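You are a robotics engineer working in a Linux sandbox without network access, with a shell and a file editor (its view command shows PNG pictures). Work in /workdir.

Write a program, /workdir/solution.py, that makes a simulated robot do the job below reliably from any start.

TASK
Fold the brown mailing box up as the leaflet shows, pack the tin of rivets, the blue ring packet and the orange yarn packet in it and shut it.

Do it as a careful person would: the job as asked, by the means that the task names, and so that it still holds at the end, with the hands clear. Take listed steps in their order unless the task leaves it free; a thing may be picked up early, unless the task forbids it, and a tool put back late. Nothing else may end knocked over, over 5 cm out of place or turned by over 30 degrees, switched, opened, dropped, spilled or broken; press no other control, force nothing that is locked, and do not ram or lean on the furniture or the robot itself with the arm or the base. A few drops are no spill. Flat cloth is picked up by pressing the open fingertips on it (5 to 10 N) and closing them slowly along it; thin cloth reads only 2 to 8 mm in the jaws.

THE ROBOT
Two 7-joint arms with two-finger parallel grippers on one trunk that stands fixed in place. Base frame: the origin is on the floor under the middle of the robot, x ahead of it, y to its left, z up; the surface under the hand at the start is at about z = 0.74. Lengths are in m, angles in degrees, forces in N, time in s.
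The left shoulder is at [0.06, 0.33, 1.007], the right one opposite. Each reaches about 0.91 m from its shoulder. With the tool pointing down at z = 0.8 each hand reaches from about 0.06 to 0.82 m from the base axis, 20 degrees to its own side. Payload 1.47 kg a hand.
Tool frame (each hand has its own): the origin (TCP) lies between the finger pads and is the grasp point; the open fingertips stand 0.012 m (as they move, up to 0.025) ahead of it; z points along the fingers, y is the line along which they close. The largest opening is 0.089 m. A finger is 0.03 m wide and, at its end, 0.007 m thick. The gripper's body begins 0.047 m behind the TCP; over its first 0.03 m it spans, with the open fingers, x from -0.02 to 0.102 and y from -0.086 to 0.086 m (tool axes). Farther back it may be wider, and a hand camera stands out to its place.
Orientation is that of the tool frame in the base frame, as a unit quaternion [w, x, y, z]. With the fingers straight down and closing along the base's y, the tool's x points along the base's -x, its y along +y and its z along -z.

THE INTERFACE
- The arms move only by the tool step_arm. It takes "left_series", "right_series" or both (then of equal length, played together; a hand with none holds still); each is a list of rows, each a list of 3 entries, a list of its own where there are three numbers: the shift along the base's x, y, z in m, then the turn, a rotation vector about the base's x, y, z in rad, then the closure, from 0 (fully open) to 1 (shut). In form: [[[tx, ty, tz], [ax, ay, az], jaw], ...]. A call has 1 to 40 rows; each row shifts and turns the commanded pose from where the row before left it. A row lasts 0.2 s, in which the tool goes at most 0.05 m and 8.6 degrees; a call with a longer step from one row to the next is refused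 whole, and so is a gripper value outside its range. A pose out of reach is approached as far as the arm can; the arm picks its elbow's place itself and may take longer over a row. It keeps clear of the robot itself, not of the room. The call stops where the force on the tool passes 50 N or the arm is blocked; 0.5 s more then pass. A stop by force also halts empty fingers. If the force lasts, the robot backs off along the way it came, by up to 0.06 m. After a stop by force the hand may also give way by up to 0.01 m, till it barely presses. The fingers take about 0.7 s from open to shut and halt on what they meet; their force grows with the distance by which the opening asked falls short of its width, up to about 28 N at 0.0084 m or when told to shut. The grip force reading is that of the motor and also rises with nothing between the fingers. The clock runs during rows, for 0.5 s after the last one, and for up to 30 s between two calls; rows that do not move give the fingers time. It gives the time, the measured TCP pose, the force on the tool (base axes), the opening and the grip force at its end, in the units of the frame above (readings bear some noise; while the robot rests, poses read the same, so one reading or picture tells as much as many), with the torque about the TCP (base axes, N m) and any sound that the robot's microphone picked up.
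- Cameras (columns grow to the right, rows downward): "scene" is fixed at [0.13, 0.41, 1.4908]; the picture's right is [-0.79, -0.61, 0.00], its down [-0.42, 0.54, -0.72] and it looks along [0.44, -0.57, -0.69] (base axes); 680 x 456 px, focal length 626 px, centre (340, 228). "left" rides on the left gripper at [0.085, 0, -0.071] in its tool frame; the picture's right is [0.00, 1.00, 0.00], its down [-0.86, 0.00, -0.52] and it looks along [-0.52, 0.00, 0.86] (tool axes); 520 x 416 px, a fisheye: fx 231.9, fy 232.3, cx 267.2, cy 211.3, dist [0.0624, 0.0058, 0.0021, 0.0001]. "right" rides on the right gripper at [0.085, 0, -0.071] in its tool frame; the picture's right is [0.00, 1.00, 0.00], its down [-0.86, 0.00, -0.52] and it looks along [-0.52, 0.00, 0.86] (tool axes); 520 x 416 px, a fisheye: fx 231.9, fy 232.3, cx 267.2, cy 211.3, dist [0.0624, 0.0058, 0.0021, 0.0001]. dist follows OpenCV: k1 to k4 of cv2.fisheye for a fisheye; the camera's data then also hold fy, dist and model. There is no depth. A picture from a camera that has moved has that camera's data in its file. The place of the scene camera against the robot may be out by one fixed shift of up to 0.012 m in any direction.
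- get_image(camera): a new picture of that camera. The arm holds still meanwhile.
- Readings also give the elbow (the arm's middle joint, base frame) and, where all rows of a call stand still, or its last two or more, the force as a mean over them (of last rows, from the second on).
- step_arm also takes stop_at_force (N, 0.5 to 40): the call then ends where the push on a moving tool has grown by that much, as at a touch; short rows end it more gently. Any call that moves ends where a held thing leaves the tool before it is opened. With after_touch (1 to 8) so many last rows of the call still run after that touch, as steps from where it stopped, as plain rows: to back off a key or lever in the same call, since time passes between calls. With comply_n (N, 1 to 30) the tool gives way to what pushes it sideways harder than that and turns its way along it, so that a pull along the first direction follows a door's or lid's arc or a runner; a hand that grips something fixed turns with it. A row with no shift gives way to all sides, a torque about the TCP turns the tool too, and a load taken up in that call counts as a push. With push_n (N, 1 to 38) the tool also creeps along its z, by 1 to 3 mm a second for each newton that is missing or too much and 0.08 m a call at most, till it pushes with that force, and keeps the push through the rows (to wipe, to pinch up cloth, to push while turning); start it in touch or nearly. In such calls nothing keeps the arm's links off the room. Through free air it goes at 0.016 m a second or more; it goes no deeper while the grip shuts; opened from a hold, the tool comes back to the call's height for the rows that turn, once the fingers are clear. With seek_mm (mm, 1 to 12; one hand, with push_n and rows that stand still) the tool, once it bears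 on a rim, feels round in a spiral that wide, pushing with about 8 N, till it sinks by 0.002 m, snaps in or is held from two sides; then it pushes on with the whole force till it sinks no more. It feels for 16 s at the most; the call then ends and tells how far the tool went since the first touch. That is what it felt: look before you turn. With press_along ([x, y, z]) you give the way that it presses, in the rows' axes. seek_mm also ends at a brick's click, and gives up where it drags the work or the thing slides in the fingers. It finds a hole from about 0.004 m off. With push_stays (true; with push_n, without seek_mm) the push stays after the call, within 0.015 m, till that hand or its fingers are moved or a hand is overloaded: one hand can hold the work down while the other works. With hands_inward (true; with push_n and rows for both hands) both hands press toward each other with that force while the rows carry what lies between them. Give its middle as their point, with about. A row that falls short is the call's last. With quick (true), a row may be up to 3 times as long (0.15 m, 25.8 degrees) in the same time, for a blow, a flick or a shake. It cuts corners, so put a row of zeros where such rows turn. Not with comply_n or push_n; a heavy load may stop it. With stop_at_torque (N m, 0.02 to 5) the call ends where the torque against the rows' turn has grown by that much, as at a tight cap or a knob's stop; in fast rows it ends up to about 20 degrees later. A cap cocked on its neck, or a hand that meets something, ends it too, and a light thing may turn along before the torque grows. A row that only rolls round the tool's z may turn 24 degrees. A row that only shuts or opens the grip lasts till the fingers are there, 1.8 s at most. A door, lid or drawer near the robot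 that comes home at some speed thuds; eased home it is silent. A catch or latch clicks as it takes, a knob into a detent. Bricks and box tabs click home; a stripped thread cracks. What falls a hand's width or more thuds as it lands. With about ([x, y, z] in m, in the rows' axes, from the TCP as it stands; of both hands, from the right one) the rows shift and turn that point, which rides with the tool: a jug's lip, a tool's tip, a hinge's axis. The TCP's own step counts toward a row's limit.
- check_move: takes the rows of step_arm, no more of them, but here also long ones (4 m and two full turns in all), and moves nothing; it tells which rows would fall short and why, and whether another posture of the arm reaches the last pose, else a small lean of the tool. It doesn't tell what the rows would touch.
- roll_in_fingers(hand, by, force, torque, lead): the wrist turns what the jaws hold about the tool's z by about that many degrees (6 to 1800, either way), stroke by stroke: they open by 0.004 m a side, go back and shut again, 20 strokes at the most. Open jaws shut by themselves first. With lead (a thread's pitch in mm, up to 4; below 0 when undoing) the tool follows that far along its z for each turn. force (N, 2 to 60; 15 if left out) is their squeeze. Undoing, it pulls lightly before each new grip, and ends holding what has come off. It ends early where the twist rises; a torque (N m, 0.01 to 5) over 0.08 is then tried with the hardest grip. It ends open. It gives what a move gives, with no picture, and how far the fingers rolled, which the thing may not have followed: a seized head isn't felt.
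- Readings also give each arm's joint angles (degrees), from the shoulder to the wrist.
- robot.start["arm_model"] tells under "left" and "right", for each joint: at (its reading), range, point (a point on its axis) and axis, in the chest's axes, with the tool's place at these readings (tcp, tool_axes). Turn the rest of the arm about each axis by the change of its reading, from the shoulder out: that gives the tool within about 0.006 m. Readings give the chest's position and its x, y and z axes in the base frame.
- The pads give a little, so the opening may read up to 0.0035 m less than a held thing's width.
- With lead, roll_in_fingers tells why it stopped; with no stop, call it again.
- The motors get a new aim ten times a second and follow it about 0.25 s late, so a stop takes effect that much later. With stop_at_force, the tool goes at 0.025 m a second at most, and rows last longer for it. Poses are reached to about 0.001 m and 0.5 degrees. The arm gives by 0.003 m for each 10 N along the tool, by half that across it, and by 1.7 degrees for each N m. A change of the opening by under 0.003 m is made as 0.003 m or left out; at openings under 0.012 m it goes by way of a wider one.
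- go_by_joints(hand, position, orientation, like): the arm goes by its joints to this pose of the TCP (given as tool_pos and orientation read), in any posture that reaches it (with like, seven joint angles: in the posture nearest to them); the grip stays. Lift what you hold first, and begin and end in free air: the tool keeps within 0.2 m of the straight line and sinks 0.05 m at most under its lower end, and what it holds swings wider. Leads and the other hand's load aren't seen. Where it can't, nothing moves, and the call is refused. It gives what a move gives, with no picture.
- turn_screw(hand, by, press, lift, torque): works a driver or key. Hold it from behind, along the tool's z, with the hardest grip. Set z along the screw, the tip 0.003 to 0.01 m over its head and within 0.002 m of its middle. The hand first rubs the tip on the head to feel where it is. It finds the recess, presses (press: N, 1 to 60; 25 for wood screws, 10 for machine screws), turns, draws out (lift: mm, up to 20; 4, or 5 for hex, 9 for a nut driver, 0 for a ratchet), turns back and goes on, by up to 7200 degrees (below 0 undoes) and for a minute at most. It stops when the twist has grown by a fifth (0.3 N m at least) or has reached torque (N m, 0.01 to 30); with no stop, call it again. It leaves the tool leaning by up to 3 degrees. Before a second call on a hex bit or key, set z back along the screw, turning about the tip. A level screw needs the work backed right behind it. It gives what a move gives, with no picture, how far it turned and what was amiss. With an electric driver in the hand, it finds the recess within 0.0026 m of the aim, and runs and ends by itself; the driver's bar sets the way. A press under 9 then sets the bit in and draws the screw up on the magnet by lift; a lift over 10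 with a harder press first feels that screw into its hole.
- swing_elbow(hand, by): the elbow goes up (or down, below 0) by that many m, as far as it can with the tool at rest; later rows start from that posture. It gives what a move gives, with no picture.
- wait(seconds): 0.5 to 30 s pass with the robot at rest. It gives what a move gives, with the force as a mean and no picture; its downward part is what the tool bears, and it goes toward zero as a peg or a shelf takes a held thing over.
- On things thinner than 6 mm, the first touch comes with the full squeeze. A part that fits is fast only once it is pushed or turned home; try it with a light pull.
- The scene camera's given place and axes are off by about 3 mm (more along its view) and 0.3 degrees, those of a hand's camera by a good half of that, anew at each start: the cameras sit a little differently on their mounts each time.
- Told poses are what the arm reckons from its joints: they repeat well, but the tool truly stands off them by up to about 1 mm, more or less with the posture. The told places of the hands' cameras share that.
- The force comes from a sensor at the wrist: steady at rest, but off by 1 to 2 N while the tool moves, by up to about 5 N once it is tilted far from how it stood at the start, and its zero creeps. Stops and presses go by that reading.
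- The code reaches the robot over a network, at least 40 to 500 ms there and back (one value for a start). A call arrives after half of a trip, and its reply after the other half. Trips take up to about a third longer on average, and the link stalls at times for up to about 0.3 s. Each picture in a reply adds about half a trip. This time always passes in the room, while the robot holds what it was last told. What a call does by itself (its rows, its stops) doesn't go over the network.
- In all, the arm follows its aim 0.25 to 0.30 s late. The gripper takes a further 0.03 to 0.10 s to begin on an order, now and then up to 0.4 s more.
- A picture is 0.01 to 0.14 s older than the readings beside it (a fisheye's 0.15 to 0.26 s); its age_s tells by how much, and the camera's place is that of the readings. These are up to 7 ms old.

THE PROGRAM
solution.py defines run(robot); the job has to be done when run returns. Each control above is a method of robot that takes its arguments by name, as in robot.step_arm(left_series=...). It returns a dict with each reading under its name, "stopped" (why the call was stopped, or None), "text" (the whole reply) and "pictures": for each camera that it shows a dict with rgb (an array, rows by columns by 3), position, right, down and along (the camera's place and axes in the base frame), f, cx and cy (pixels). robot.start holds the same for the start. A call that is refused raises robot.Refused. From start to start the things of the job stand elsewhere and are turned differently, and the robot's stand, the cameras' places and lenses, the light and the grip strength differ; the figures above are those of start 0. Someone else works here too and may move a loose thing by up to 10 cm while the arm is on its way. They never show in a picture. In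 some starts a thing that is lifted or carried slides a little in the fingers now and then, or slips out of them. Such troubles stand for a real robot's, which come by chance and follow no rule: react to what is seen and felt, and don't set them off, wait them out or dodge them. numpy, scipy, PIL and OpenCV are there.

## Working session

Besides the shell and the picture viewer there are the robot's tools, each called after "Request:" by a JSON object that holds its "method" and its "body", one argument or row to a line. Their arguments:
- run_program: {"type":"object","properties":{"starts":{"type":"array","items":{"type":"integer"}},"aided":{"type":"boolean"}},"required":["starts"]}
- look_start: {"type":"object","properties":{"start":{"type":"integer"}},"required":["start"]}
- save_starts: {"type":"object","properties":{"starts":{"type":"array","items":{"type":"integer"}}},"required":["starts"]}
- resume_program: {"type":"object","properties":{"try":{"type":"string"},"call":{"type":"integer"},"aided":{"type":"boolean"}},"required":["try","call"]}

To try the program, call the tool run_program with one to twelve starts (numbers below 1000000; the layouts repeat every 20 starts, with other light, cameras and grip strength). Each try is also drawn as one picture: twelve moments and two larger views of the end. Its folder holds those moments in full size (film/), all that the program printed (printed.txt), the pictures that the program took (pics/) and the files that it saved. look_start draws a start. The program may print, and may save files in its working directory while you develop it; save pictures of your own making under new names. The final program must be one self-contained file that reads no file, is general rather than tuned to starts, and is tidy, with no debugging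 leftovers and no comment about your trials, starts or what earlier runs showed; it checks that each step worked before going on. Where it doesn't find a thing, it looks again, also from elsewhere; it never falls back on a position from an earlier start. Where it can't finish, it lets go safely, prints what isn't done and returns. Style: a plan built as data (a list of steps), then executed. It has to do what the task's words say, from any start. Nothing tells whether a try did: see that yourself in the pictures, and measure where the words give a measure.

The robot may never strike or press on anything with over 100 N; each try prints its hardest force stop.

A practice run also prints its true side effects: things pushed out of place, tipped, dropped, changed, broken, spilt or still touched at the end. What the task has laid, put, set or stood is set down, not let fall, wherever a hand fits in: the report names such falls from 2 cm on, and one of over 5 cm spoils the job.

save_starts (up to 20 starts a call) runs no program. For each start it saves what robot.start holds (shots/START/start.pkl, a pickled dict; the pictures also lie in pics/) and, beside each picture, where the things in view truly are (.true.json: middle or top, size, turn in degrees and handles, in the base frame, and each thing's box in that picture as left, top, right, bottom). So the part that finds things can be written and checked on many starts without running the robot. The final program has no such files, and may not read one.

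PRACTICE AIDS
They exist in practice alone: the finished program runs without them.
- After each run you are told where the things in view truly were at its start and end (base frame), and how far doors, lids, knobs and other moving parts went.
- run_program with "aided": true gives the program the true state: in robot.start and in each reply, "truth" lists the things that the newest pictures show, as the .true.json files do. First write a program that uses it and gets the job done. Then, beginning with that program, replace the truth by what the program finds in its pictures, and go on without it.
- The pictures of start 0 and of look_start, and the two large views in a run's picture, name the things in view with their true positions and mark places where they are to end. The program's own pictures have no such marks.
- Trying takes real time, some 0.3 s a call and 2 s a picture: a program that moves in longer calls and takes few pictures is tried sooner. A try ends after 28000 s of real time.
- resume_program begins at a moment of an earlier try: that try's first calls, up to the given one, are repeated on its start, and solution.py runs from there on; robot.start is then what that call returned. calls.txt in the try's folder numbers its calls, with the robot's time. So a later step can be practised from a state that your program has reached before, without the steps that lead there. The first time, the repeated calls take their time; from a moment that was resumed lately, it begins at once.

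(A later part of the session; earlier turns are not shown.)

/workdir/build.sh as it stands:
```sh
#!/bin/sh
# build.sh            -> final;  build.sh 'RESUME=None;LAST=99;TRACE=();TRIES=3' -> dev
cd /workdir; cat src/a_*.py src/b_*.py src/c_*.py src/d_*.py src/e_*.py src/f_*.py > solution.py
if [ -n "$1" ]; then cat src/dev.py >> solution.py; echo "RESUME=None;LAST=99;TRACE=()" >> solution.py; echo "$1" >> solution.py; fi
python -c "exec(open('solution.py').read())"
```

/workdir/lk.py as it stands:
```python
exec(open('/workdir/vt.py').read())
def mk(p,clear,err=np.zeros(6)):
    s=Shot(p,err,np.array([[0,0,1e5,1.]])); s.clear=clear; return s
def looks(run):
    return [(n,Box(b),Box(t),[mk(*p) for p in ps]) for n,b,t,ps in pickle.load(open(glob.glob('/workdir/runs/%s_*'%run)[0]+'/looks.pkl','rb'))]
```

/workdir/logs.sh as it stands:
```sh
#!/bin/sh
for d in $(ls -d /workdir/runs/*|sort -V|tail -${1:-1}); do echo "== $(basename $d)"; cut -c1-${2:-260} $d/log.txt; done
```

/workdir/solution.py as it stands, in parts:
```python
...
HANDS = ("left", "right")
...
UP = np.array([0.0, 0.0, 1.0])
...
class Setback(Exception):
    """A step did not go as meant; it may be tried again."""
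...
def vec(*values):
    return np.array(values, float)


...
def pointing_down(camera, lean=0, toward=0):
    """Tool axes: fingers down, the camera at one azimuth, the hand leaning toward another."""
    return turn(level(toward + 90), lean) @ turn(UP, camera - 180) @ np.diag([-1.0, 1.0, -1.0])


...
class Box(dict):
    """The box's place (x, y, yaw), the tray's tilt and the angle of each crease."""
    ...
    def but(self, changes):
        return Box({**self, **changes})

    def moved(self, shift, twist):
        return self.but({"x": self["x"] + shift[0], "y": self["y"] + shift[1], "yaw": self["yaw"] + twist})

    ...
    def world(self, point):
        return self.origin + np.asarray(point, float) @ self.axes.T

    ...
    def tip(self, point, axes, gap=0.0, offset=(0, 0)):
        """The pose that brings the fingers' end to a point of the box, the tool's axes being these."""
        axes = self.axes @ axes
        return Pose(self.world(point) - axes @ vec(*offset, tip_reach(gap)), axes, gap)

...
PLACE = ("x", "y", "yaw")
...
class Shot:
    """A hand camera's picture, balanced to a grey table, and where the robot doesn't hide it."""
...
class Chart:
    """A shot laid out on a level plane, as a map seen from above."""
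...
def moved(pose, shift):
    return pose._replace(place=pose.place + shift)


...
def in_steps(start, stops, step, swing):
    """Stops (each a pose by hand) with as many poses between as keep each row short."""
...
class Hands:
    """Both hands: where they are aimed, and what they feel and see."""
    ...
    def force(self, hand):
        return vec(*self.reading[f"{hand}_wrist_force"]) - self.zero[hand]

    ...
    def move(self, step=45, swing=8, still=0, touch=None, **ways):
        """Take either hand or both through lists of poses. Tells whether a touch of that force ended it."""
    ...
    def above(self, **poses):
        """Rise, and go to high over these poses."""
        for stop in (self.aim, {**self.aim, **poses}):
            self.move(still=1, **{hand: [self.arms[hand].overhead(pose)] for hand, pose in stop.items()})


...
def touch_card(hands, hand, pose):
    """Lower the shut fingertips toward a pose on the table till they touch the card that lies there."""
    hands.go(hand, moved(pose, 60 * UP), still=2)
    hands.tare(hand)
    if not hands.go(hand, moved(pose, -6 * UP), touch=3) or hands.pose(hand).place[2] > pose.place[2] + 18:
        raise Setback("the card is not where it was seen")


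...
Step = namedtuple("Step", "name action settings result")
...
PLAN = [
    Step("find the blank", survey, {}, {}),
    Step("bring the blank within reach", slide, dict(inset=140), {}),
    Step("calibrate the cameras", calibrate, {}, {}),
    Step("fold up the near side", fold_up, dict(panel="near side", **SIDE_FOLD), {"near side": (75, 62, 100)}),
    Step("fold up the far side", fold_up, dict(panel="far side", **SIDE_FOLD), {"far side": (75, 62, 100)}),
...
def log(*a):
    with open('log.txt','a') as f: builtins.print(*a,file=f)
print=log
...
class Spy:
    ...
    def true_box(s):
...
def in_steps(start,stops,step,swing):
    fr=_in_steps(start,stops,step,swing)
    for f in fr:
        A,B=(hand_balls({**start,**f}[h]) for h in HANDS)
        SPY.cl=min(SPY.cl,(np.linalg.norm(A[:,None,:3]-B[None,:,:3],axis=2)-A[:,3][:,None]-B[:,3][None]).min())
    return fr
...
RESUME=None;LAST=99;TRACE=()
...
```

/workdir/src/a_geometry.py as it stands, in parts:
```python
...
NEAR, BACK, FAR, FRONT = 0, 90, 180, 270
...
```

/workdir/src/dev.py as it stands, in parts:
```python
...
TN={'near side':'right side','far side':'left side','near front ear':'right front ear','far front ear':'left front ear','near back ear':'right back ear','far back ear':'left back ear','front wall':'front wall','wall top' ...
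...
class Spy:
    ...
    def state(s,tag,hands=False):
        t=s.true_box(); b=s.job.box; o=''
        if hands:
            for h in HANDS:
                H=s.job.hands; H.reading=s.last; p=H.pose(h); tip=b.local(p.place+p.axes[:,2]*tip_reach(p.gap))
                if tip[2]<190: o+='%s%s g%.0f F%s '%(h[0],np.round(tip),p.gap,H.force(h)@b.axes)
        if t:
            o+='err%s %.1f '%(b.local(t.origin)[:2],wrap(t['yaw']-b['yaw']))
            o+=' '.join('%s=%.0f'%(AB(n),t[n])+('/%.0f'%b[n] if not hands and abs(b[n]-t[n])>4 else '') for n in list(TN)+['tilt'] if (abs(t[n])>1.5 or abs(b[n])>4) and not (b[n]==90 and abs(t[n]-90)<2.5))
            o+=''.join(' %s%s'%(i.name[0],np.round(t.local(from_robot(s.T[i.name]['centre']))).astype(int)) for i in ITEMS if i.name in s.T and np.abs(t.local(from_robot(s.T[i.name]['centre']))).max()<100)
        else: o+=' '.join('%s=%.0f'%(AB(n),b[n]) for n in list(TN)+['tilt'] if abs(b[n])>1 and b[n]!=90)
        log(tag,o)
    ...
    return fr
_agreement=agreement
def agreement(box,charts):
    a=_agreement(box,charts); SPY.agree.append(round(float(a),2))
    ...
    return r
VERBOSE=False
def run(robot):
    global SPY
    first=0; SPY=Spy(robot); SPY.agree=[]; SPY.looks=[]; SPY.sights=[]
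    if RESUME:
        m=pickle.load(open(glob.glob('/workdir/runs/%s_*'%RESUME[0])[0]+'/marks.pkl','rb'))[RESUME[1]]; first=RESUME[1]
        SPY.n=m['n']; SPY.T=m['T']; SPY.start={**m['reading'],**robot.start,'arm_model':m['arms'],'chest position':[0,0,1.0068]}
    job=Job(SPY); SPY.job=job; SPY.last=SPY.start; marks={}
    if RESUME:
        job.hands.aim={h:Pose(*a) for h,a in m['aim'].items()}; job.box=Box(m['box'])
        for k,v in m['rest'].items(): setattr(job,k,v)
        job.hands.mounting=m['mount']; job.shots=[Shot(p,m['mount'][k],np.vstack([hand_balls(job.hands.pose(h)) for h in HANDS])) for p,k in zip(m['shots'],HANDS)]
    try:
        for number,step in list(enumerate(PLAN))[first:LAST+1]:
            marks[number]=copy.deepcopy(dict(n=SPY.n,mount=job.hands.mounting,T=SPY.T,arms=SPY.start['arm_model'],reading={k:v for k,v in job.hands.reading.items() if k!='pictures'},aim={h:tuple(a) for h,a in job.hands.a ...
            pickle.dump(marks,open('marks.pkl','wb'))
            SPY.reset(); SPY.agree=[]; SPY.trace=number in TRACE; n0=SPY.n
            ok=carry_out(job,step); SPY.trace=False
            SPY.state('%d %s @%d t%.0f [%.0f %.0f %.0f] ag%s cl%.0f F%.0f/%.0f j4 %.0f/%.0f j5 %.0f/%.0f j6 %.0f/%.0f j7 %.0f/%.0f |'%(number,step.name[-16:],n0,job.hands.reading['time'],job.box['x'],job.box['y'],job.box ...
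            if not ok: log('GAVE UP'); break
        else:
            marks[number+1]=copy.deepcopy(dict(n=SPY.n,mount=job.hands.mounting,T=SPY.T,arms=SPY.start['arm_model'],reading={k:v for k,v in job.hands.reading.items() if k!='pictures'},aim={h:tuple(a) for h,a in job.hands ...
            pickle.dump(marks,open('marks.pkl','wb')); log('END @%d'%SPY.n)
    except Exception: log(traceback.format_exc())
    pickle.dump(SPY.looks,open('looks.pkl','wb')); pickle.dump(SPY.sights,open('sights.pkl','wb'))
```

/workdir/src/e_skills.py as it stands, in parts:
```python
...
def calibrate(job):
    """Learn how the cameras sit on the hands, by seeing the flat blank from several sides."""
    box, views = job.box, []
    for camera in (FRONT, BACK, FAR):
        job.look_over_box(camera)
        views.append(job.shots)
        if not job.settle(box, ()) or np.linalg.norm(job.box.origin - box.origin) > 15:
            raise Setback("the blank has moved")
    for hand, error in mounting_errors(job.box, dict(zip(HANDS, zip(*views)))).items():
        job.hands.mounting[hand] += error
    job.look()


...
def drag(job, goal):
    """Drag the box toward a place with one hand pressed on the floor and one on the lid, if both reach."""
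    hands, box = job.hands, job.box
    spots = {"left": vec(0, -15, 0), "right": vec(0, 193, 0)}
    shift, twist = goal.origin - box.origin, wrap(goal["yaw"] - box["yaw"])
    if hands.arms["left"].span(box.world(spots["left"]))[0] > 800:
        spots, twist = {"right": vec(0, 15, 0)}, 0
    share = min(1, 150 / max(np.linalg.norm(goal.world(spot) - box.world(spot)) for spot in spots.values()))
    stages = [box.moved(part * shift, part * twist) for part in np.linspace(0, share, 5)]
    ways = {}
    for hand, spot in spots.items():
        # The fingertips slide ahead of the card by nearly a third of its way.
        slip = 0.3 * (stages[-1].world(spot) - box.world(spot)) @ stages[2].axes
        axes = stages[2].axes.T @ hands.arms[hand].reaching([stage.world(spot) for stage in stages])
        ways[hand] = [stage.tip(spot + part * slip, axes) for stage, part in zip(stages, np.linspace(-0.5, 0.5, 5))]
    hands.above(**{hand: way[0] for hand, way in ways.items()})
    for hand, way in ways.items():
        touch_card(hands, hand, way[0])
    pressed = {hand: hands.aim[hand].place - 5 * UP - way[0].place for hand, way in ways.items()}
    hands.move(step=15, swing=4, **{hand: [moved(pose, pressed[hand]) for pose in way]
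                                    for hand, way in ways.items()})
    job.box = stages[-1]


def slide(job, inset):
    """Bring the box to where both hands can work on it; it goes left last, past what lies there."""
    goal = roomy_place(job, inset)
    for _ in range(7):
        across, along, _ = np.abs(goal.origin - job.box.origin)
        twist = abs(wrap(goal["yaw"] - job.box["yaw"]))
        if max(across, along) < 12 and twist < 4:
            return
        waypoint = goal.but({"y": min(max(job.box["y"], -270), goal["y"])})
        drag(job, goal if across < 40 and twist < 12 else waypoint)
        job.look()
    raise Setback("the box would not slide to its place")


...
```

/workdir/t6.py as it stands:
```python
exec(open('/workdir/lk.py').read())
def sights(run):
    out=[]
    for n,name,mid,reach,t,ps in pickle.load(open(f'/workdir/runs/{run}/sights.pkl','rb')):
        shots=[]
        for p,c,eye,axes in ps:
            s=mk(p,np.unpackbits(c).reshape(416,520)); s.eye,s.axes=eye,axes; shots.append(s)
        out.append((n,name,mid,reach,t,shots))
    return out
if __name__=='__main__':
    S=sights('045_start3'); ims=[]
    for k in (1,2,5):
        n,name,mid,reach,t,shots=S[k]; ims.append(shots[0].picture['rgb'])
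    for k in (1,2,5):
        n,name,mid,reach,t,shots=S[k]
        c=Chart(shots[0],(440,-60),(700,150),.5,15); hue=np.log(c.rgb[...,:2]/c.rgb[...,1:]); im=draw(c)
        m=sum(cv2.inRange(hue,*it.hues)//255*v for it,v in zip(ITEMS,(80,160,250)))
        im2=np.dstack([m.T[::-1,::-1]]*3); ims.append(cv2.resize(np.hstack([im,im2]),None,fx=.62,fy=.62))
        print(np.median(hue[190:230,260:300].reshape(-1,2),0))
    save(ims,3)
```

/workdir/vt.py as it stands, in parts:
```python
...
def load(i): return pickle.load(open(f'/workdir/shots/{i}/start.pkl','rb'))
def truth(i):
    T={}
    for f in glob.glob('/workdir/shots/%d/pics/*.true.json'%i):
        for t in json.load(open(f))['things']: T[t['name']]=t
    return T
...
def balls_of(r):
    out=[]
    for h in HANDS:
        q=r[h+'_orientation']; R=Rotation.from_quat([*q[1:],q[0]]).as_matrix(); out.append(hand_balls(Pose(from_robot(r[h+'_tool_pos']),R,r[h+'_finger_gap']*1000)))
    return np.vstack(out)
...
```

View /workdir/v/a.png

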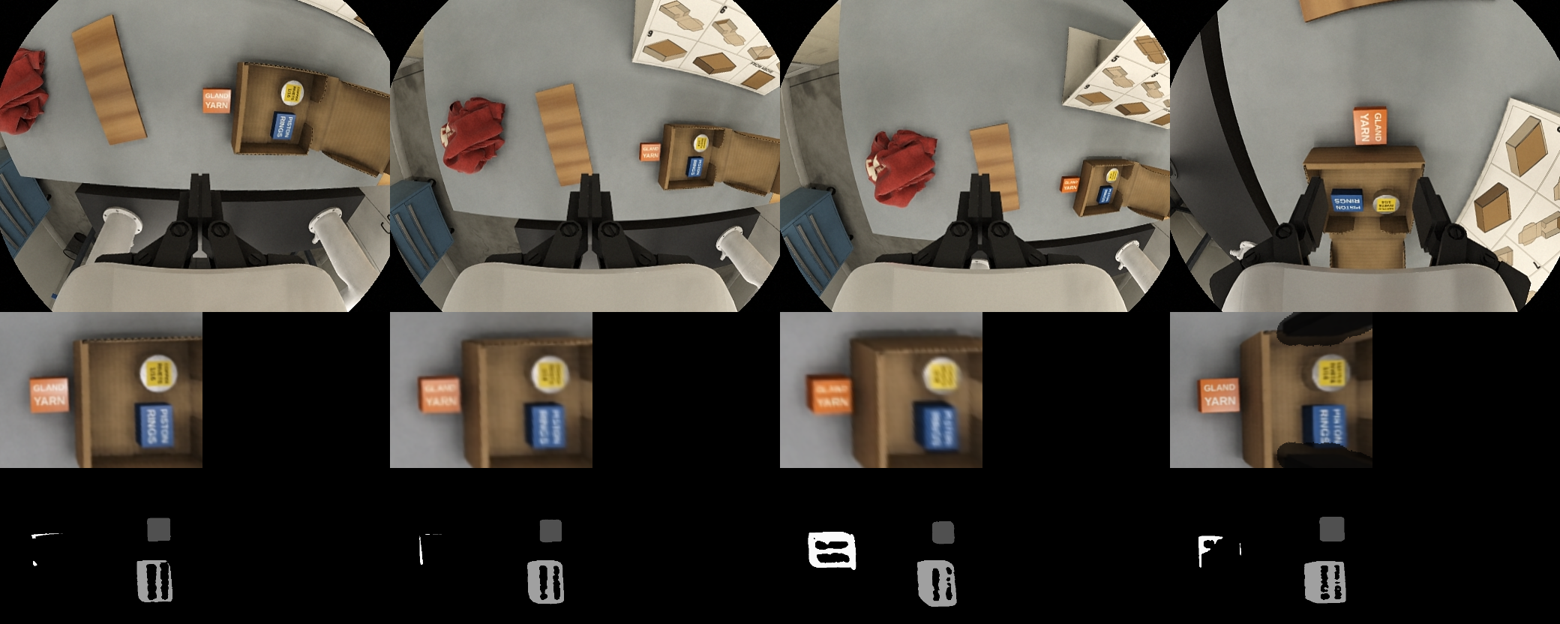

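View /workdir/runs/046_start7/film.png

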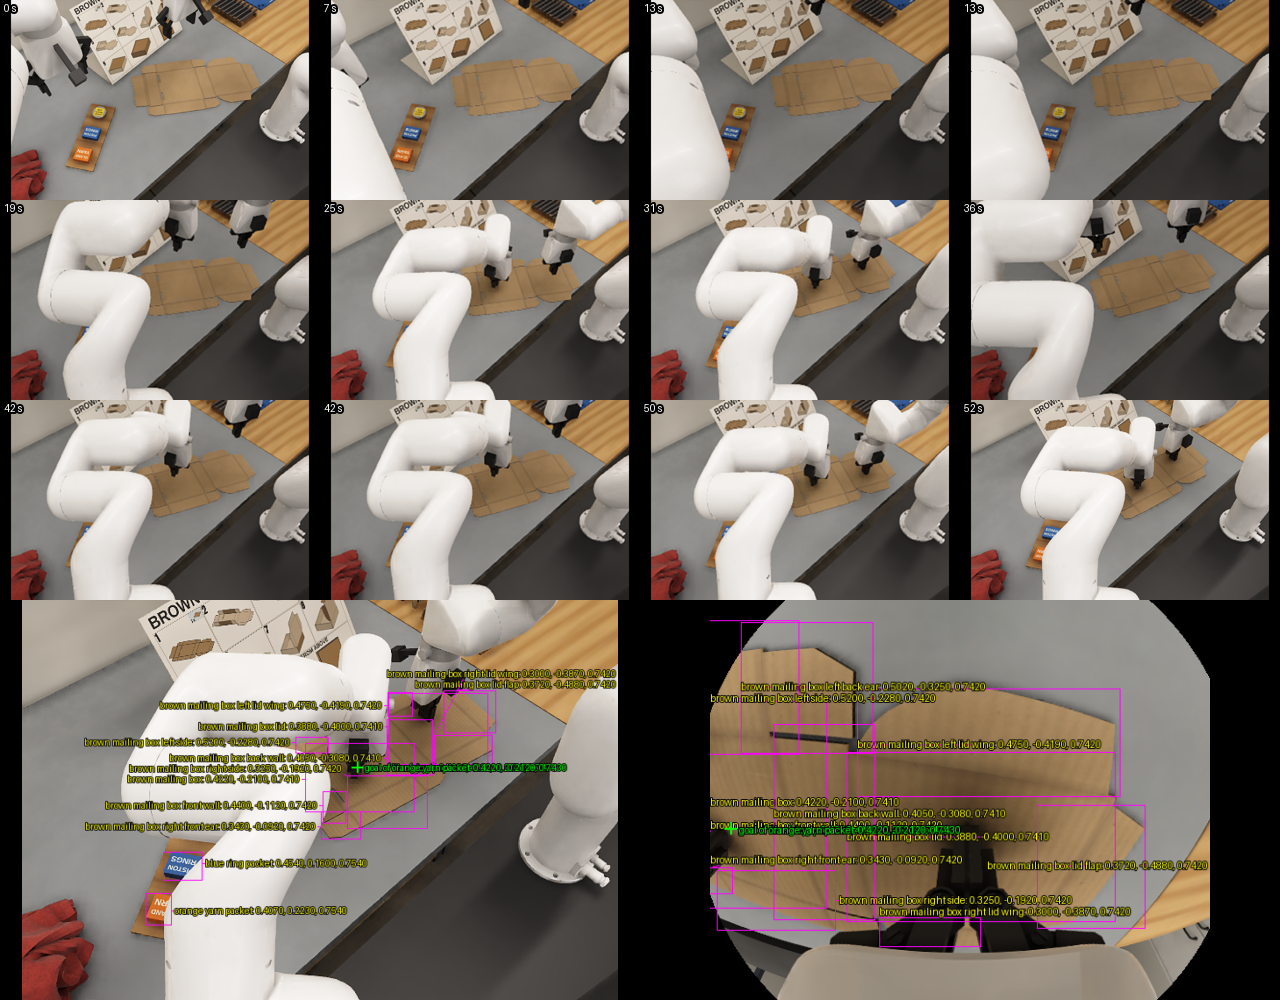

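```bash
cd /workdir && cat > t11.py <<'E'
exec(open('/workdir/t6.py').read().split("if __name__")[0])
def stat(tag,shot,c,r,z):
    ch=Chart(shot,(c[0]-r,c[1]-r),(c[0]+r,c[1]+r),1.0,z)
    if ch.seen.mean()<.9: return
    p=ch.rgb.reshape(-1,3); sat=p.max(1)/p.min(1); p=np.median(p[sat>=np.percentile(sat,60)],0); l=p**2.2
    rows.setdefault(tag,[]).append([*p,np.log(p[0]/p[1]),np.log(p[1]/p[2]),l[0]-l[1],l[1]-l[2]])
rows={}
for i in range(20):
    r=load(i); T=truth(i)
    for h in HANDS:
        s=Shot(r['pictures'][h],np.zeros(6),balls_of(r))
        for n,rr,z in (('tin of rivets',12,23),('blue ring packet',16,23),('orange yarn packet',16,23),('red club t-shirt',30,40),('brown mailing box',40,3)):
            if n in T and np.linalg.norm(np.array(T[n]['centre'][:2])*1000-s.eye[:2])<350: stat(n,s,np.array(T[n]['centre'])*1000,rr,z)
        if 'blue ring packet' in T and 'orange yarn packet' in T: stat('board',s,(np.array(T['blue ring packet']['centre'])+T['orange yarn packet']['centre'])*500,5,6)
for n,name,mid,reach,t,shots in sights('046_start9'):
    c=np.array(t['centre'])*1000; stat(name+' 9',shots[0],c,14,c[2]-740+8)
    if n>360:
        stat('inside',shots[0],(407,0),15,3); stat('wall',shots[0],(407,42),6,25)
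for k,v in rows.items():
    v=np.array(v)
    if k.endswith('9') and 'oran' in k: print(k,'\n',v)
    else: print('%-22s'%k,len(v),'min',v.min(0),'max',v.max(0))
E
python t11.py
cat > /tmp/x.py <<'E'
_move=Hands.move
def slow(self,step=45,swing=8,still=0,touch=None,**ways):
    if step==15 and len(ways)==2:
        SPY.trace=True
        for fr in in_steps(self.aim,[dict(zip(ways,p)) for p in zip(*ways.values())],step,swing)[:14]:
            _move(self,step,swing,**{h:[p] for h,p in fr.items()})
        SPY.trace=False; raise Setback('test')
    return _move(self,step,swing,still,touch,**ways)
Hands.move=slow
E
./build.sh "TRIES=1;LAST=1"; cat /tmp/x.py >> solution.py
```

```text
tin of rivets          25 min [1.06 0.9  0.25 0.07 0.77 0.24 0.74] max [1.4  1.21 0.54 0.17 1.35 0.58 1.42]
blue ring packet       25 min [ 0.39  0.62  0.96 -0.5  -0.46 -0.34 -0.85] max [ 0.66  0.85  1.17 -0.25 -0.29 -0.2  -0.53]
orange yarn packet     26 min [1.26 0.73 0.29 0.27 0.22 0.96 0.4 ] max [1.62 1.24 0.99 0.63 0.95 1.7  0.62]
board                  40 min [ 0.66  0.53  0.33 -0.22 -0.31 -0.44 -0.94] max [1.07 1.15 1.46 0.45 0.62 0.64 0.34]
brown mailing box      20 min [1.05 0.87 0.63 0.18 0.29 0.37 0.37] max [1.61 1.27 0.89 0.24 0.36 1.16 0.93]
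red club t-shirt       8 min [0.72 0.26 0.23 0.93 0.1  0.43 0.01] max [1.24 0.49 0.39 1.04 0.22 1.41 0.08]
tin of rivets 9        4 min [1.08 0.9  0.27 0.14 1.07 0.39 0.73] max [1.48 1.27 0.4  0.18 1.19 0.65 1.57]
blue ring packet 9     5 min [ 0.48  0.7   1.06 -0.38 -0.42 -0.26 -0.7 ] max [ 1.01  1.11  1.33 -0.09 -0.18 -0.2  -0.56]
orange yarn packet 9 
 [[1.41 0.75 0.32 0.63 0.85 1.59 0.45]
 [1.44 0.79 0.37 0.61 0.75 1.65 0.48]
 [1.42 0.77 0.39 0.6  0.69 1.58 0.45]
 [1.56 1.15 0.93 0.3  0.21 1.3  0.51]
 [1.54 1.07 0.79 0.36 0.31 1.42 0.57]
 [1.56 1.18 0.93 0.28 0.23 1.24 0.58]
 [1.52 0.92 0.5  0.5  0.62 1.68 0.62]
 [1.43 0.92 0.64 0.44 0.37 1.37 0.46]]
inside                 5 min [0.67 0.47 0.31 0.23 0.38 0.22 0.11] max [0.98 0.77 0.53 0.35 0.42 0.39 0.32]
wall                   5 min [0.49 0.33 0.22 0.33 0.4  0.11 0.05] max [0.53 0.38 0.25 0.42 0.43 0.14 0.07]
```

Request:
{"method": "run_program", "body": {
  "starts": [7],
  "aided": true
}}

```text
start 7: the program ran to its end; ended at 31 s after 17 calls; force stops 1, the hardest at 50 N; side effects: spares box is still touched; spares box lid is still touched; picture: runs/047_start7/film.png
truly, at the start (base frame, m): brown mailing box middle [0.41, -0.202, 0.741], turned 147.0 degrees; tin of rivets middle [0.501, 0.096, 0.754], turned 36.0 degrees; brown mailing box inside top [0.41, -0.204, 0.743], turned 147.0 degrees; blue ring packet middle [0.454, 0.16, 0.754], turned 36.0 degrees; orange yarn packet middle [0.407, 0.223, 0.754], turned 36.0 degrees; brown mailing box front wall middle [0.464, -0.119, 0.741], turned to -0.0 degrees (shut 90.0, open 0.0); brown mailing box left side middle [0.494, -0.256, 0.741], turned to -0.0 degrees (shut 90.0, open 0.0); brown mailing box right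 side middle [0.327, -0.149, 0.741], turned to 0.0 degrees (shut 90.0, open 0.0); brown mailing box wall top middle [0.478, -0.097, 0.741], turned to -0.0 degrees (shut 90.0, open 0.0); brown mailing box back wall middle [0.357, -0.286, 0.741], turned to -0.0 degrees (shut 90.0, open 0.0); brown mailing box left front ear middle [0.549, -0.17, 0.741], turned to -0.0 degrees (shut 90.0, open 0.0); brown mailing box right front ear middle [0.382, -0.063, 0.741], turned to -0.0 degrees (shut 90.0, open 0.0); brown mailing box inner wall middle [0.492, -0.076, 0.741], turned to 0.0 degrees (shut 90.0, open 0.0); brown mailing box left back ear middle [0.441, -0.339, 0.741], turned to 0.0 degrees (shut 90.0, open 0.0); brown mailing box right back ear middle [0.274, -0.232, 0.741], turned to 0.0 degrees (shut 90.0, open 0.0); small picking board middle [0.454, 0.16, 0.743], turned 36.0 degrees
truly, at the end (base frame, m): brown mailing box middle [0.414, -0.204, 0.741], turned 150.0 degrees; tin of rivets middle [0.501, 0.096, 0.754], turned 36.0 degrees; brown mailing box inside top [0.413, -0.206, 0.743], turned 150.0 degrees; blue ring packet middle [0.454, 0.16, 0.754], turned 36.0 degrees; orange yarn packet middle [0.407, 0.223, 0.754], turned 36.0 degrees; brown mailing box lid middle [0.316, -0.371, 0.741], turned to 0.0 degrees (shut 90.0, open 0.0); brown mailing box right lid wing middle [0.238, -0.328, 0.742], turned to 0.2 degrees (shut 90.0, open 0.0); brown mailing box front wall middle [0.464, -0.119, 0.742], turned to 0.0 degrees (shut 90.0, open 0.0); brown mailing box back wall middle [0.364, -0.29, 0.741], turned to -0.0 degrees (shut 90.0, open 0.0); brown mailing box lid flap middle [0.271, -0.448, 0.742], turned to 0.2 degrees (shut 90.0, open 0.0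); brown mailing box right side middle [0.328, -0.154, 0.742], turned to 0.0 degrees (shut 90.0, open 0.0); brown mailing box left lid wing middle [0.391, -0.418, 0.742], turned to 0.1 degrees (shut 90.0, open 0.0); brown mailing box left side middle [0.499, -0.255, 0.742], turned to 0.0 degrees (shut 90.0, open 0.0); brown mailing box wall top middle [0.477, -0.096, 0.742], turned to -0.0 degrees (shut 90.0, open 0.0); brown mailing box right back ear middle [0.279, -0.239, 0.742], turned to 0.0 degrees (shut 90.0, open 0.0); brown mailing box right front ear middle [0.38, -0.066, 0.742], turned to 0.0 degrees (shut 90.0, open 0.0)
truly, parts that move: brown mailing box front wall turns from 90 (shut) to 0 (open) degrees: -0 at the start, -0 to -0 on the way, 0 at the end; brown mailing box left side turns from 90 (shut) to 0 (open) degrees: -0 at the start, -0 to -0 on the way, 0 at the end; brown mailing box right side turns from 90 (shut) to 0 (open) degrees: 0 at the start, 0 to 0 on the way, 0 at the end; brown mailing box wall top turns from 90 (shut) to 0 (open) degrees: -0 at the start, -0 to -0 on the way, -0 at the end; brown mailing box back wall turns from 90 (shut) to 0 (open) degrees: -0 at the start, -0 to -0 on the way, -0 at the end; brown mailing box left front ear turns from 90 (shut) to 0 (open) degrees: -0 at the start, -0 to -0 on the way, 0 at the end; brown mailing box right front ear turns from 90 (shut) to 0 (open) degrees: -0 at the start, -0 to -0 on the way, 0 at the end; brown mailing box inner wall turns from 90 (shut) to 0 (open) degrees: 0 at the start, 0 to 0 on the way, -0 at the end
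```

```bash
cd /workdir && ./logs.sh 1 200
```

```text
== 047_start7
0 find the blank @0 t13 [412 -201 147] ag[0.98] cl252 F0/1 j4 120/119 j5 17/30 j6 63/63 j7 151/138 | err[1.4 1.5] -0.0 
   @15 l[ -2. -15.   3.] g0 F[ 2.3 -1.4  6.9] r[ 16. 193.   3.] g0 F[ 4.   3.8 14.8] err[0.  1.8] -0.1 
   @16 l[ -3. -15.   3.] g0 F[-3.  -0.   5.2] r[  6. 192.   3.] g0 F[ 7.5  0.1 17.3] err[-2.2  1.6] 1.7 
    @17 ['stopped in row 1 (right hand): the force on the tool passed its limit at 50 N (the readings are from after the stop); the commanded pose is now the measured one']
   @17 l[ -2. -16.   4.] g0 F[0.  0.  0.5] r[ -1. 192.   3.] g0 F[-0.3  0.3  0.2] err[-3.   1.1] 2.6 
Could not bring the blank within reach: stopped in row 1 (right hand): the force on the tool passed its limit at 50 N (the readings are from after the stop); the commanded pose is now the measured one
1 ank within reach @8 t31 [412 -201 147] ag[] cl87 F7/19 j4 76/126 j5 18/5 j6 48/22 j7 17/24 | err[-3.   1.1] 2.6 
GAVE UP
```

```bash
cd /workdir && cat > /tmp/x.py <<'E'
def test(job):
    H=job.hands; sgn=1
    spots={"left": vec(0, -15, 0), "right": vec(0, 193, 0)}
    first=True
    for name,lean,toward,depth,step in (('flat',0,0,5,15),('flat',0,0,2,15),('flat',0,0,2,15),('flat',0,0,0.5,15),('side',15,'s',5,15),('side',15,'s',2,15),('near',15,180,5,15),('near',15,180,5,15),('near',15,180,2,15),('near',15,180,2,15),('near',6,180,2,15),('near',6,180,2,5),('flat',0,0,2,5),('flat',0,0,2,40)):
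        job.box=box=job.box.but({k:SPY.true_box()[k] for k in PLACE})
        P={h:Box().tip(box.world(s),pointing_down(0,lean,toward if toward!='s' else (90 if h=='left' else 270))) for h,s in spots.items()}
        if first: H.above(**P); first=False
        try:
            H.move(**{h:[moved(p,60*UP)] for h,p in P.items()})
            for h in HANDS: touch_card(H,h,P[h])
            H.move(step=3,still=1,**{h:[moved(H.aim[h],-depth*UP)] for h in HANDS}); F0=[H.force(h)[2] for h in HANDS]
            H.move(step=step,**{h:[moved(H.aim[h],vec(60*sgn,0,0))] for h in HANDS}); r='ok'
        except Setback as e: r=str(e)[:32]
        t=SPY.true_box()
        log(name,lean,depth,step,sgn,r,np.round(F0),H.force('left'),H.force('right'),'follow',[round((t.world(s)-box.world(s))[0]/60*sgn,2) for s in spots.values()])
        H.move(**{h:[moved(H.aim[h],40*UP)] for h in HANDS}); sgn=-sgn
PLAN[1]=Step('test',test,{},{})
E
./build.sh "TRIES=1;LAST=1"; cat /tmp/x.py >> solution.py
```

```text
(no output)
```

Request:
{"method": "run_program", "body": {
  "starts": [7,15],
  "aided": true
}}

```text
start 7: the program ran to its end; ended at 179 s after 102 calls; force stops 2, the hardest at 50 N; side effects: none; picture: runs/048_start7/film.png
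truly, at the start (base frame, m): brown mailing box middle [0.41, -0.202, 0.741], turned 147.0 degrees; tin of rivets middle [0.501, 0.096, 0.754], turned 36.0 degrees; brown mailing box inside top [0.41, -0.204, 0.743], turned 147.0 degrees; blue ring packet middle [0.454, 0.16, 0.754], turned 36.0 degrees; orange yarn packet middle [0.407, 0.223, 0.754], turned 36.0 degrees; brown mailing box front wall middle [0.464, -0.119, 0.741], turned to -0.0 degrees (shut 90.0, open 0.0); brown mailing box left side middle [0.494, -0.256, 0.741], turned to -0.0 degrees (shut 90.0, open 0.0); brown mailing box right side middle [0.327, -0.149, 0.741], turned to 0.0 degrees (shut 90.0, open 0.0); brown mailing box wall top middle [0.478, -0.097, 0.741], turned to -0.0 degrees (shut 90.0, open 0.0); brown mailing box back wall middle [0.357, -0.286, 0.741], turned to -0.0 degrees (shut 90.0, open 0.0); brown mailing box left front ear middle [0.549, -0.17, 0.741], turned to -0.0 degrees (shut 90.0, open 0.0); brown mailing box right front ear middle [0.382, -0.063, 0.741], turned to -0.0 degrees (shut 90.0, open 0.0); brown mailing box inner wall middle [0.492, -0.076, 0.741], turned to 0.0 degrees (shut 90.0, open 0.0); brown mailing box left back ear middle [0.441, -0.339, 0.741], turned to 0.0 degrees (shut 90.0, open 0.0); brown mailing box right back ear middle [0.274, -0.232, 0.741], turned to 0.0 degrees (shut 90.0, open 0.0); small picking board middle [0.454, 0.16, 0.743], turned 36.0 degrees
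truly, at the end (base frame, m): brown mailing box middle [0.409, -0.225, 0.742], turned 144.0 degrees; tin of rivets middle [0.501, 0.096, 0.754], turned 36.0 degrees; brown mailing box inside top [0.408, -0.227, 0.743], turned 144.0 degrees; blue ring packet middle [0.454, 0.16, 0.754], turned 36.0 degrees; orange yarn packet middle [0.407, 0.223, 0.754], turned 36.0 degrees; brown mailing box lid middle [0.295, -0.381, 0.742], turned to -0.0 degrees (shut 90.0, open 0.0); brown mailing box right lid wing middle [0.221, -0.331, 0.742], turned to 0.6 degrees (shut 90.0, open 0.0); brown mailing box right side middle [0.329, -0.167, 0.742], turned to 0.3 degrees (shut 90.0, open 0.0); brown mailing box lid flap middle [0.242, -0.454, 0.742], turned to 0.9 degrees (shut 90.0, open 0.0); brown mailing box back wall middle [0.35, -0.306, 0.742], turned to 0.0 degrees (shut 90.0, open 0.0); brown mailing box front wall middle [0.468, -0.145, 0.742], turned to 0.1 degrees (shut 90.0, open 0.0); brown mailing box left lid wing middle [0.365, -0.436, 0.742], turned to 0.5 degrees (shut 90.0, open 0.0); brown mailing box right back ear middle [0.271, -0.247, 0.742], turned to 0.4 degrees (shut 90.0, open 0.0); brown mailing box right front ear middle [0.389, -0.085, 0.742], turned to 0.2 degrees (shut 90.0, open 0.0); brown mailing box left side middle [0.489, -0.284, 0.742], turned to 0.3 degrees (shut 90.0, open 0.0); brown mailing box wall top middle [0.483, -0.124, 0.742], turned to 0.0 degrees (shut 90.0, open 0.0)
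truly, parts that move: brown mailing box front wall turns from 90 (shut) to 0 (open) degrees: -0 at the start, -0 to 0.1 on the way, 0.1 at the end; brown mailing box left side turns from 90 (shut) to 0 (open) degrees: -0 at the start, -0 to 0.3 on the way, 0.3 at the end; brown mailing box right side turns from 90 (shut) to 0 (open) degrees: 0 at the start, 0 to 0.3 on the way, 0.3 at the end; brown mailing box wall top turns from 90 (shut) to 0 (open) degrees: -0 at the start, -0 to -0 on the way, 0 at the end; brown mailing box back wall turns from 90 (shut) to 0 (open) degrees: -0 at the start, -0 to -0 on the way, 0 at the end; brown mailing box left front ear turns from 90 (shut) to 0 (open) degrees: -0 at the start, -0 to 0.1 on the way, 0 at the end; brown mailing box right front ear turns from 90 (shut) to 0 (open) degrees: -0 at the start, -0 to 0.2 on the way, 0.2 at the end; brown mailing box inner wall turns from 90 (shut) to 0 (open) degrees: 0 at the start, 0 to 0 on the way, 0 at the end

start 15: the program ran to its end; ended at 162 s after 94 calls; force stops 3, the hardest at 50 N; side effects: none; picture: runs/048_start15/film.png
truly, at the start (base frame, m): brown mailing box middle [0.416, -0.178, 0.741], turned 148.0 degrees; tin of rivets middle [0.42, 0.246, 0.754], turned 146.0 degrees; brown mailing box inside top [0.415, -0.179, 0.743], turned 148.0 degrees; blue ring packet middle [0.376, 0.179, 0.754], turned 146.0 degrees; orange yarn packet middle [0.333, 0.114, 0.754], turned 146.0 degrees; small picking board middle [0.376, 0.179, 0.743], turned 146.0 degrees; brown mailing box front wall middle [0.468, -0.093, 0.741], turned to -0.0 degrees (shut 90.0, open 0.0); brown mailing box wall top middle [0.481, -0.071, 0.741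], turned to -0.0 degrees (shut 90.0, open 0.0); brown mailing box left side middle [0.5, -0.23, 0.741], turned to 0.0 degrees (shut 90.0, open 0.0); brown mailing box right side middle [0.331, -0.126, 0.741], turned to 0.0 degrees (shut 90.0, open 0.0); brown mailing box left front ear middle [0.553, -0.143, 0.741], turned to -0.0 degrees (shut 90.0, open 0.0); brown mailing box inner wall middle [0.495, -0.049, 0.741], turned to 0.0 degrees (shut 90.0, open 0.0); brown mailing box right front ear middle [0.385, -0.039, 0.741], turned to -0.0 degrees (shut 90.0, open 0.0); brown mailing box back wall middle [0.364, -0.262, 0.741], turned to -0.0 degrees (shut 90.0, open 0.0); brown mailing box left back ear middle [0.448, -0.313, 0.741], turned to 0.0 degrees (shut 90.0, open 0.0); brown mailing box right back ear middle [0.28, -0.21, 0.741], turned to 0.0 degrees (shut 90.0, open 0.0)
truly, at the end (base frame, m): brown mailing box middle [0.384, -0.198, 0.742], turned 142.0 degrees; tin of rivets middle [0.42, 0.246, 0.754], turned 146.0 degrees; brown mailing box inside top [0.383, -0.2, 0.743], turned 142.0 degrees; blue ring packet middle [0.376, 0.179, 0.754], turned 146.0 degrees; orange yarn packet middle [0.333, 0.114, 0.754], turned 146.0 degrees; brown mailing box lid middle [0.265, -0.35, 0.742], turned to -0.0 degrees (shut 90.0, open 0.0); brown mailing box right lid wing middle [0.193, -0.297, 0.742], turned to 0.7 degrees (shut 90.0, open 0.0); brown mailing box right side middle [0.306, -0.137, 0.742], turned to 0.4 degrees (shut 90.0, open 0.0); brown mailing box lid flap middle [0.209, -0.42, 0.742], turned to 0.6 degrees (shut 90.0, open 0.0); brown mailing box front wall middle [0.446, -0.12, 0.742], turned to 0.3 degrees (shut 90.0, open 0.0);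 brown mailing box back wall middle [0.323, -0.276, 0.742], turned to 0.0 degrees (shut 90.0, open 0.0); brown mailing box left lid wing middle [0.333, -0.408, 0.742], turned to 0.3 degrees (shut 90.0, open 0.0); brown mailing box right back ear middle [0.246, -0.215, 0.742], turned to 0.3 degrees (shut 90.0, open 0.0); brown mailing box right front ear middle [0.369, -0.057, 0.742], turned to 0.0 degrees (shut 90.0, open 0.0); brown mailing box wall top middle [0.462, -0.1, 0.742], turned to 0.0 degrees (shut 90.0, open 0.0); brown mailing box left side middle [0.462, -0.26, 0.742], turned to 0.3 degrees (shut 90.0, open 0.0)
truly, parts that move: brown mailing box front wall turns from 90 (shut) to 0 (open) degrees: -0 at the start, -0 to 0.3 on the way, 0.3 at the end; brown mailing box wall top turns from 90 (shut) to 0 (open) degrees: -0 at the start, -0 to -0 on the way, 0 at the end; brown mailing box left side turns from 90 (shut) to 0 (open) degrees: 0 at the start, 0 to 0.3 on the way, 0.3 at the end; brown mailing box right side turns from 90 (shut) to 0 (open) degrees: 0 at the start, 0 to 0.4 on the way, 0.4 at the end; brown mailing box left front ear turns from 90 (shut) to 0 (open) degrees: -0 at the start, -0 to 0.2 on the way, 0.2 at the end; brown mailing box inner wall turns from 90 (shut) to 0 (open) degrees: 0 at the start, 0 to 0 on the way, -0 at the end; brown mailing box right front ear turns from 90 (shut) to 0 (open) degrees: -0 at the start, -0 to -0 on the way, 0 at the end; brown mailing box back wall turns from 90 (shut) to 0 (open) degrees: -0 at the start, -0 to -0 on the way, 0 at the end
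```

```bash
cd /workdir && ./logs.sh 2 200 | grep -v '@'
```

```text
== 048_start7
flat 0 5 15 1 stopped in row 3 (right hand): t [ 8. 15.] [0.4 0.1 0.3] [ 0.4 -0.7  0.5] follow [np.float64(0.33), np.float64(0.32)]
flat 0 2 15 -1 ok [3. 6.] [1.9 0.3 4.6] [2.4 0.6 5.5] follow [np.float64(0.51), np.float64(0.55)]
flat 0 2 15 1 ok [3. 6.] [-2.6  0.8  6.5] [-3.3 -0.3  8. ] follow [np.float64(0.62), np.float64(0.6)]
flat 0 0.5 15 -1 ok [0. 3.] [0.3 0.1 2.3] [2.  0.5 2.9] follow [np.float64(0.33), np.float64(0.35)]
side 15 5 15 1 stopped in row 3 (right hand): t [ 7. 16.] [ 0.3 -0.3  0.8] [-0.8  0.3  3.4] follow [np.float64(0.35), np.float64(0.35)]
side 15 2 15 -1 ok [3. 5.] [ 0.9 -0.8  2. ] [2.3 0.8 5.5] follow [np.float64(0.68), np.float64(0.73)]
near 15 5 15 1 a pose was out of reach [3. 5.] [-0.3  0.1  0.6] [ 0.   0.  -0.1] follow [np.float64(0.0), np.float64(-0.01)]
near 15 5 15 -1 a pose was out of reach [3. 5.] [-0.3  0.   0. ] [ 0.  -0.2  0. ] follow [np.float64(-0.0), np.float64(-0.0)]
near 15 2 15 1 a pose was out of reach [3. 5.] [-0.3  0.   0. ] [0.2 0.2 0.1] follow [np.float64(0.0), np.float64(0.0)]
near 15 2 15 -1 a pose was out of reach [3. 5.] [ 0.2 -0.2 -0.1] [0.  0.  0.2] follow [np.float64(-0.0), np.float64(-0.0)]
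near 6 2 15 1 ok [3. 6.] [-2.1  0.   4.7] [-3.2 -0.4  6.6] follow [np.float64(0.72), np.float64(0.72)]
near 6 2 5 -1 ok [3. 5.] [2.4 0.6 4.6] [ 2.1 -0.8  6.4] follow [np.float64(0.7), np.float64(0.73)]
flat 0 2 5 1 ok [3. 5.] [-2.7  0.5  5.3] [-3.  -1.1  6.9] follow [np.float64(0.75), np.float64(0.79)]
flat 0 2 40 -1 ok [3. 5.] [ 1.1 -0.1  4. ] [2.6 0.6 5.7] follow [np.float64(0.5), np.float64(0.55)]
== 048_start15
flat 0 5 15 1 stopped in row 2 (right hand): t [ 8. 15.] [0.1 0.2 0.3] [-0.7 -1.3  2.8] follow [np.float64(0.12), np.float64(0.11)]
flat 0 2 15 -1 ok [4. 6.] [0.9 0.4 4.5] [2.3 0.9 6.4] follow [np.float64(0.51), np.float64(0.57)]
flat 0 2 15 1 stopped in row 3 (right hand): t [4. 6.] [-0.6 -0.9  1.2] [0.6 0.  0.7] follow [np.float64(0.13), np.float64(0.12)]
flat 0 0.5 15 -1 a pose was out of reach [-0.  3.] [-0.9 -0.6  1.5] [ 2.3 -0.7  3.8] follow [np.float64(0.34), np.float64(0.44)]
side 15 5 15 1 stopped in row 3 (right hand): t [ 8. 13.] [-0.2 -0.2  0.8] [ 0.3 -0.4  1.8] follow [np.float64(0.28), np.float64(0.27)]
side 15 2 15 -1 ok [3. 5.] [2.4 0.2 3.9] [ 2.9 -1.1  4.3] follow [np.float64(0.5), np.float64(0.56)]
near 15 5 15 1 a pose was out of reach [3. 5.] [0.  0.6 0.1] [-0.3 -0.1 -0.1] follow [np.float64(0.0), np.float64(0.0)]
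near 15 5 15 -1 a pose was out of reach [3. 5.] [-0.3  0.7  0.3] [ 0.1  0.  -0.3] follow [np.float64(-0.0), np.float64(-0.0)]
near 15 2 15 1 a pose was out of reach [3. 5.] [0.  0.4 1.1] [ 0.5 -0.6 -0.1] follow [np.float64(-0.0), np.float64(0.01)]
near 15 2 15 -1 a pose was out of reach [3. 5.] [-0.2  0.6 -0.2] [ 0.2  0.  -0.3] follow [np.float64(-0.0), np.float64(0.02)]
near 6 2 15 1 a pose was out of reach [3. 5.] [ 0.2 -0.3  0.3] [ 0.2  0.3 -0.1] follow [np.float64(0.0), np.float64(-0.01)]
near 6 2 5 -1 a pose was out of reach [3. 5.] [-0.4  0.2  0.7] [-0.5  0.1 -0.1] follow [np.float64(-0.02), np.float64(-0.01)]
flat 0 2 5 1 ok [3. 6.] [-1.7 -0.3  5.3] [-3.2 -0.6  6.7] follow [np.float64(0.75), np.float64(0.75)]
flat 0 2 40 -1 ok [3. 6.] [1.8 0.7 3.7] [2.  0.3 6. ] follow [np.float64(0.45), np.float64(0.5)]
```

```bash
cd /workdir && cat > ed.py <<'E'
def sub(p,*pairs):
    p='/workdir/src/'+p; s=open(p).read()
    for a,b in pairs:
        assert a in s,a
        s=s.replace(a,b)
    open(p,'w').write(s)
E
python - <<'E'
from ed import sub
sub('e_skills.py',("for camera in (FRONT, BACK, FAR):","for camera in (FRONT, FAR, BACK):"),
("hands.aim[hand].place - 5 * UP - way[0].place","hands.aim[hand].place - 2.5 * UP - way[0].place"),
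("    hands.move(step=15, swing=4, **{hand: [moved(pose, pressed[hand]) for pose in way]\n                                    for hand, way in ways.items()})\n    job.box = stages[-1]\n",
 "    job.box = stages[-1]\n    hands.move(step=5, swing=2, **{hand: [moved(pose, pressed[hand]) for pose in way] for hand, way in ways.items()})\n"),
("""        drag(job, goal if across < 40 and twist < 12 else waypoint)
""","""        with suppress(Setback):
            drag(job, goal if across < 40 and twist < 12 else waypoint)
"""),
("for _ in range(7):","for _ in range(8):"))
sub('dev.py',("""        m=pickle.load(open(glob.glob('/workdir/runs/%s_*'%RESUME[0])[0]+'/marks.pkl','rb'))[RESUME[1]]; first=RESUME[1]
""","""        m,first=min(((pickle.load(open('/workdir/runs/%s/marks.pkl'%r,'rb'))[k],k) for r,k in RESUME),key=lambda c:abs(c[0]['reading']['time']-robot.start['time']))
"""),
("_agreement=agreement\n","""_move=Hands.move
def split(self,step=45,swing=8,still=0,touch=None,**ways):
    n=len(next(iter(ways.values())))
    if not (SPY.trace and SPLIT) or touch or n<2: return _move(self,step,swing,still,touch,**ways)
    for k in range(n): _move(self,step,swing,still if k==n-1 else 0,None,**{h:[w[k]] for h,w in ways.items()})
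Hands.move=split; SPLIT=True
_agreement=agreement
"""),
("if abs(t[n])>1.5","if abs(t[n])>1.5") if False else ("VERBOSE=False","VERBOSE=False; SHOW=None"),
("for n in list(TN)+['tilt'] if (abs(t[n])>1.5","for n in (SHOW if hands and SHOW else list(TN)+['tilt']) if (abs(t[n])>1.5"))
E
./build.sh "TRIES=1;LAST=8;TRACE=(7,8);RESUME=[('046_start0',7),('046_start3',7)];SHOW=['near side','far side','near front ear','far front ear','front wall','wall top','inner wall']"
```

```text
(no output)
```

Request:
{"method": "resume_program", "body": {
  "try": "046_start0",
  "call": 159,
  "aided": true
}}

```text
start 0: the program ran to its end; ended at 487 s after 77 calls; force stops 0; side effects: spares box inner is still touched; picture: runs/049_start0/film.png
truly, at the start (base frame, m): brown mailing box middle [0.569, -0.113, 0.741], turned 158.0 degrees; tin of rivets middle [0.588, 0.152, 0.754], turned -38.0 degrees; brown mailing box inside top [0.568, -0.114, 0.743], turned 158.0 degrees; blue ring packet middle [0.638, 0.215, 0.754], turned -38.0 degrees; orange yarn packet middle [0.686, 0.276, 0.754], turned -38.0 degrees; brown mailing box right back ear middle [0.441, -0.167, 0.741], turned to 0.0 degrees (shut 90.0, open 0.0); brown mailing box back wall middle [0.532, -0.205, 0.741], turned to -0.0 degrees (shut 90.0, open 0.0); brown mailing box right lid wing middle [0.413, -0.262, 0.741], turned to 0.0 degrees (shut 90.0, open 0.0); brown mailing box right side middle [0.477, -0.076, 0.741], turned to 0.0 degrees (shut 90.0, open 0.0); brown mailing box lid middle [0.497, -0.292, 0.741], turned to 0.0 degrees (shut 90.0, open 0.0); small picking board middle [0.638, 0.215, 0.743], turned -38.0 degrees; brown mailing box left back ear middle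 [0.624, -0.241, 0.741], turned to 0.0 degrees (shut 90.0, open 0.0); brown mailing box left lid wing middle [0.579, -0.328, 0.741], turned to 0.0 degrees (shut 90.0, open 0.0); brown mailing box lid flap middle [0.464, -0.375, 0.741], turned to 0.0 degrees (shut 90.0, open 0.0); brown mailing box right front ear middle [0.515, 0.019, 0.741], turned to -0.0 degrees (shut 90.0, open 0.0); brown mailing box left side middle [0.661, -0.149, 0.741], turned to -0.0 degrees (shut 90.0, open 0.0)
truly, at the end (base frame, m): brown mailing box middle [0.554, -0.166, 0.742], turned 178.0 degrees; tin of rivets middle [0.588, 0.152, 0.754], turned -38.0 degrees; brown mailing box inside top [0.554, -0.168, 0.743], turned 178.0 degrees; blue ring packet middle [0.638, 0.215, 0.754], turned -38.0 degrees; orange yarn packet middle [0.686, 0.276, 0.754], turned -38.0 degrees; brown mailing box inner wall middle [0.559, -0.047, 0.77], turned to 8.5 degrees (shut 90.0, open 0.0); brown mailing box wall top middle [0.559, -0.045, 0.745], turned to 87.5 degrees (shut 90.0, open 0.0); brown mailing box front wall middle [0.558, -0.067, 0.741], turned to -0.1 degrees (shut 90.0, open 0.0); brown mailing box right front ear middle [0.496, -0.085, 0.774], turned to 77.7 degrees (shut 90.0, open 0.0); brown mailing box left front ear middle [0.618, -0.089, 0.774], turned to 77.7 degrees (shut 90.0, open 0.0); brown mailing box right back ear middle [0.488, -0.232, 0.773], turned to 100.2 degrees (shut 90.0, open 0.0); brown mailing box left back ear middle [0.615, -0.241, 0.773], turned to 92.3 degrees (shut 90.0, open 0.0); brown mailing box right side middle [0.468, -0.163, 0.762], turned to 65.1 degrees (shut 90.0, open 0.0); brown mailing box left side middle [0.641, -0.169, 0.762],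 turned to 63.9 degrees (shut 90.0, open 0.0); brown mailing box back wall middle [0.55, -0.266, 0.742], turned to -0.5 degrees (shut 90.0, open 0.0); brown mailing box lid middle [0.547, -0.359, 0.742], turned to 0.0 degrees (shut 90.0, open 0.0)
truly, parts that move: brown mailing box right back ear turns from 90 (shut) to 0 (open) degrees: 0 at the start, 0 to 167 on the way, 100.2 at the end; brown mailing box back wall turns from 90 (shut) to 0 (open) degrees: -0 at the start, -2 to 0.3 on the way, -0.5 at the end; brown mailing box right lid wing turns from 90 (shut) to 0 (open) degrees: 0 at the start, 0 to 0.2 on the way, 0.2 at the end; brown mailing box right side turns from 90 (shut) to 0 (open) degrees: 0 at the start, 0 to 124.3 on the way, 65.1 at the end; brown mailing box lid turns from 90 (shut) to 0 (open) degrees: 0 at the start, -1 to 0 on the way, 0 at the end; brown mailing box left back ear turns from 90 (shut) to 0 (open) degrees: 0 at the start, 0 to 155.5 on the way, 92.3 at the end; brown mailing box left lid wing turns from 90 (shut) to 0 (open) degrees: 0 at the start, 0 to 0.2 on the way, 0.2 at the end; brown mailing box lid flap turns from 90 (shut) to 0 (open) degrees: 0 at the start, 0 to 0.2 on the way, 0.2 at the end
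```

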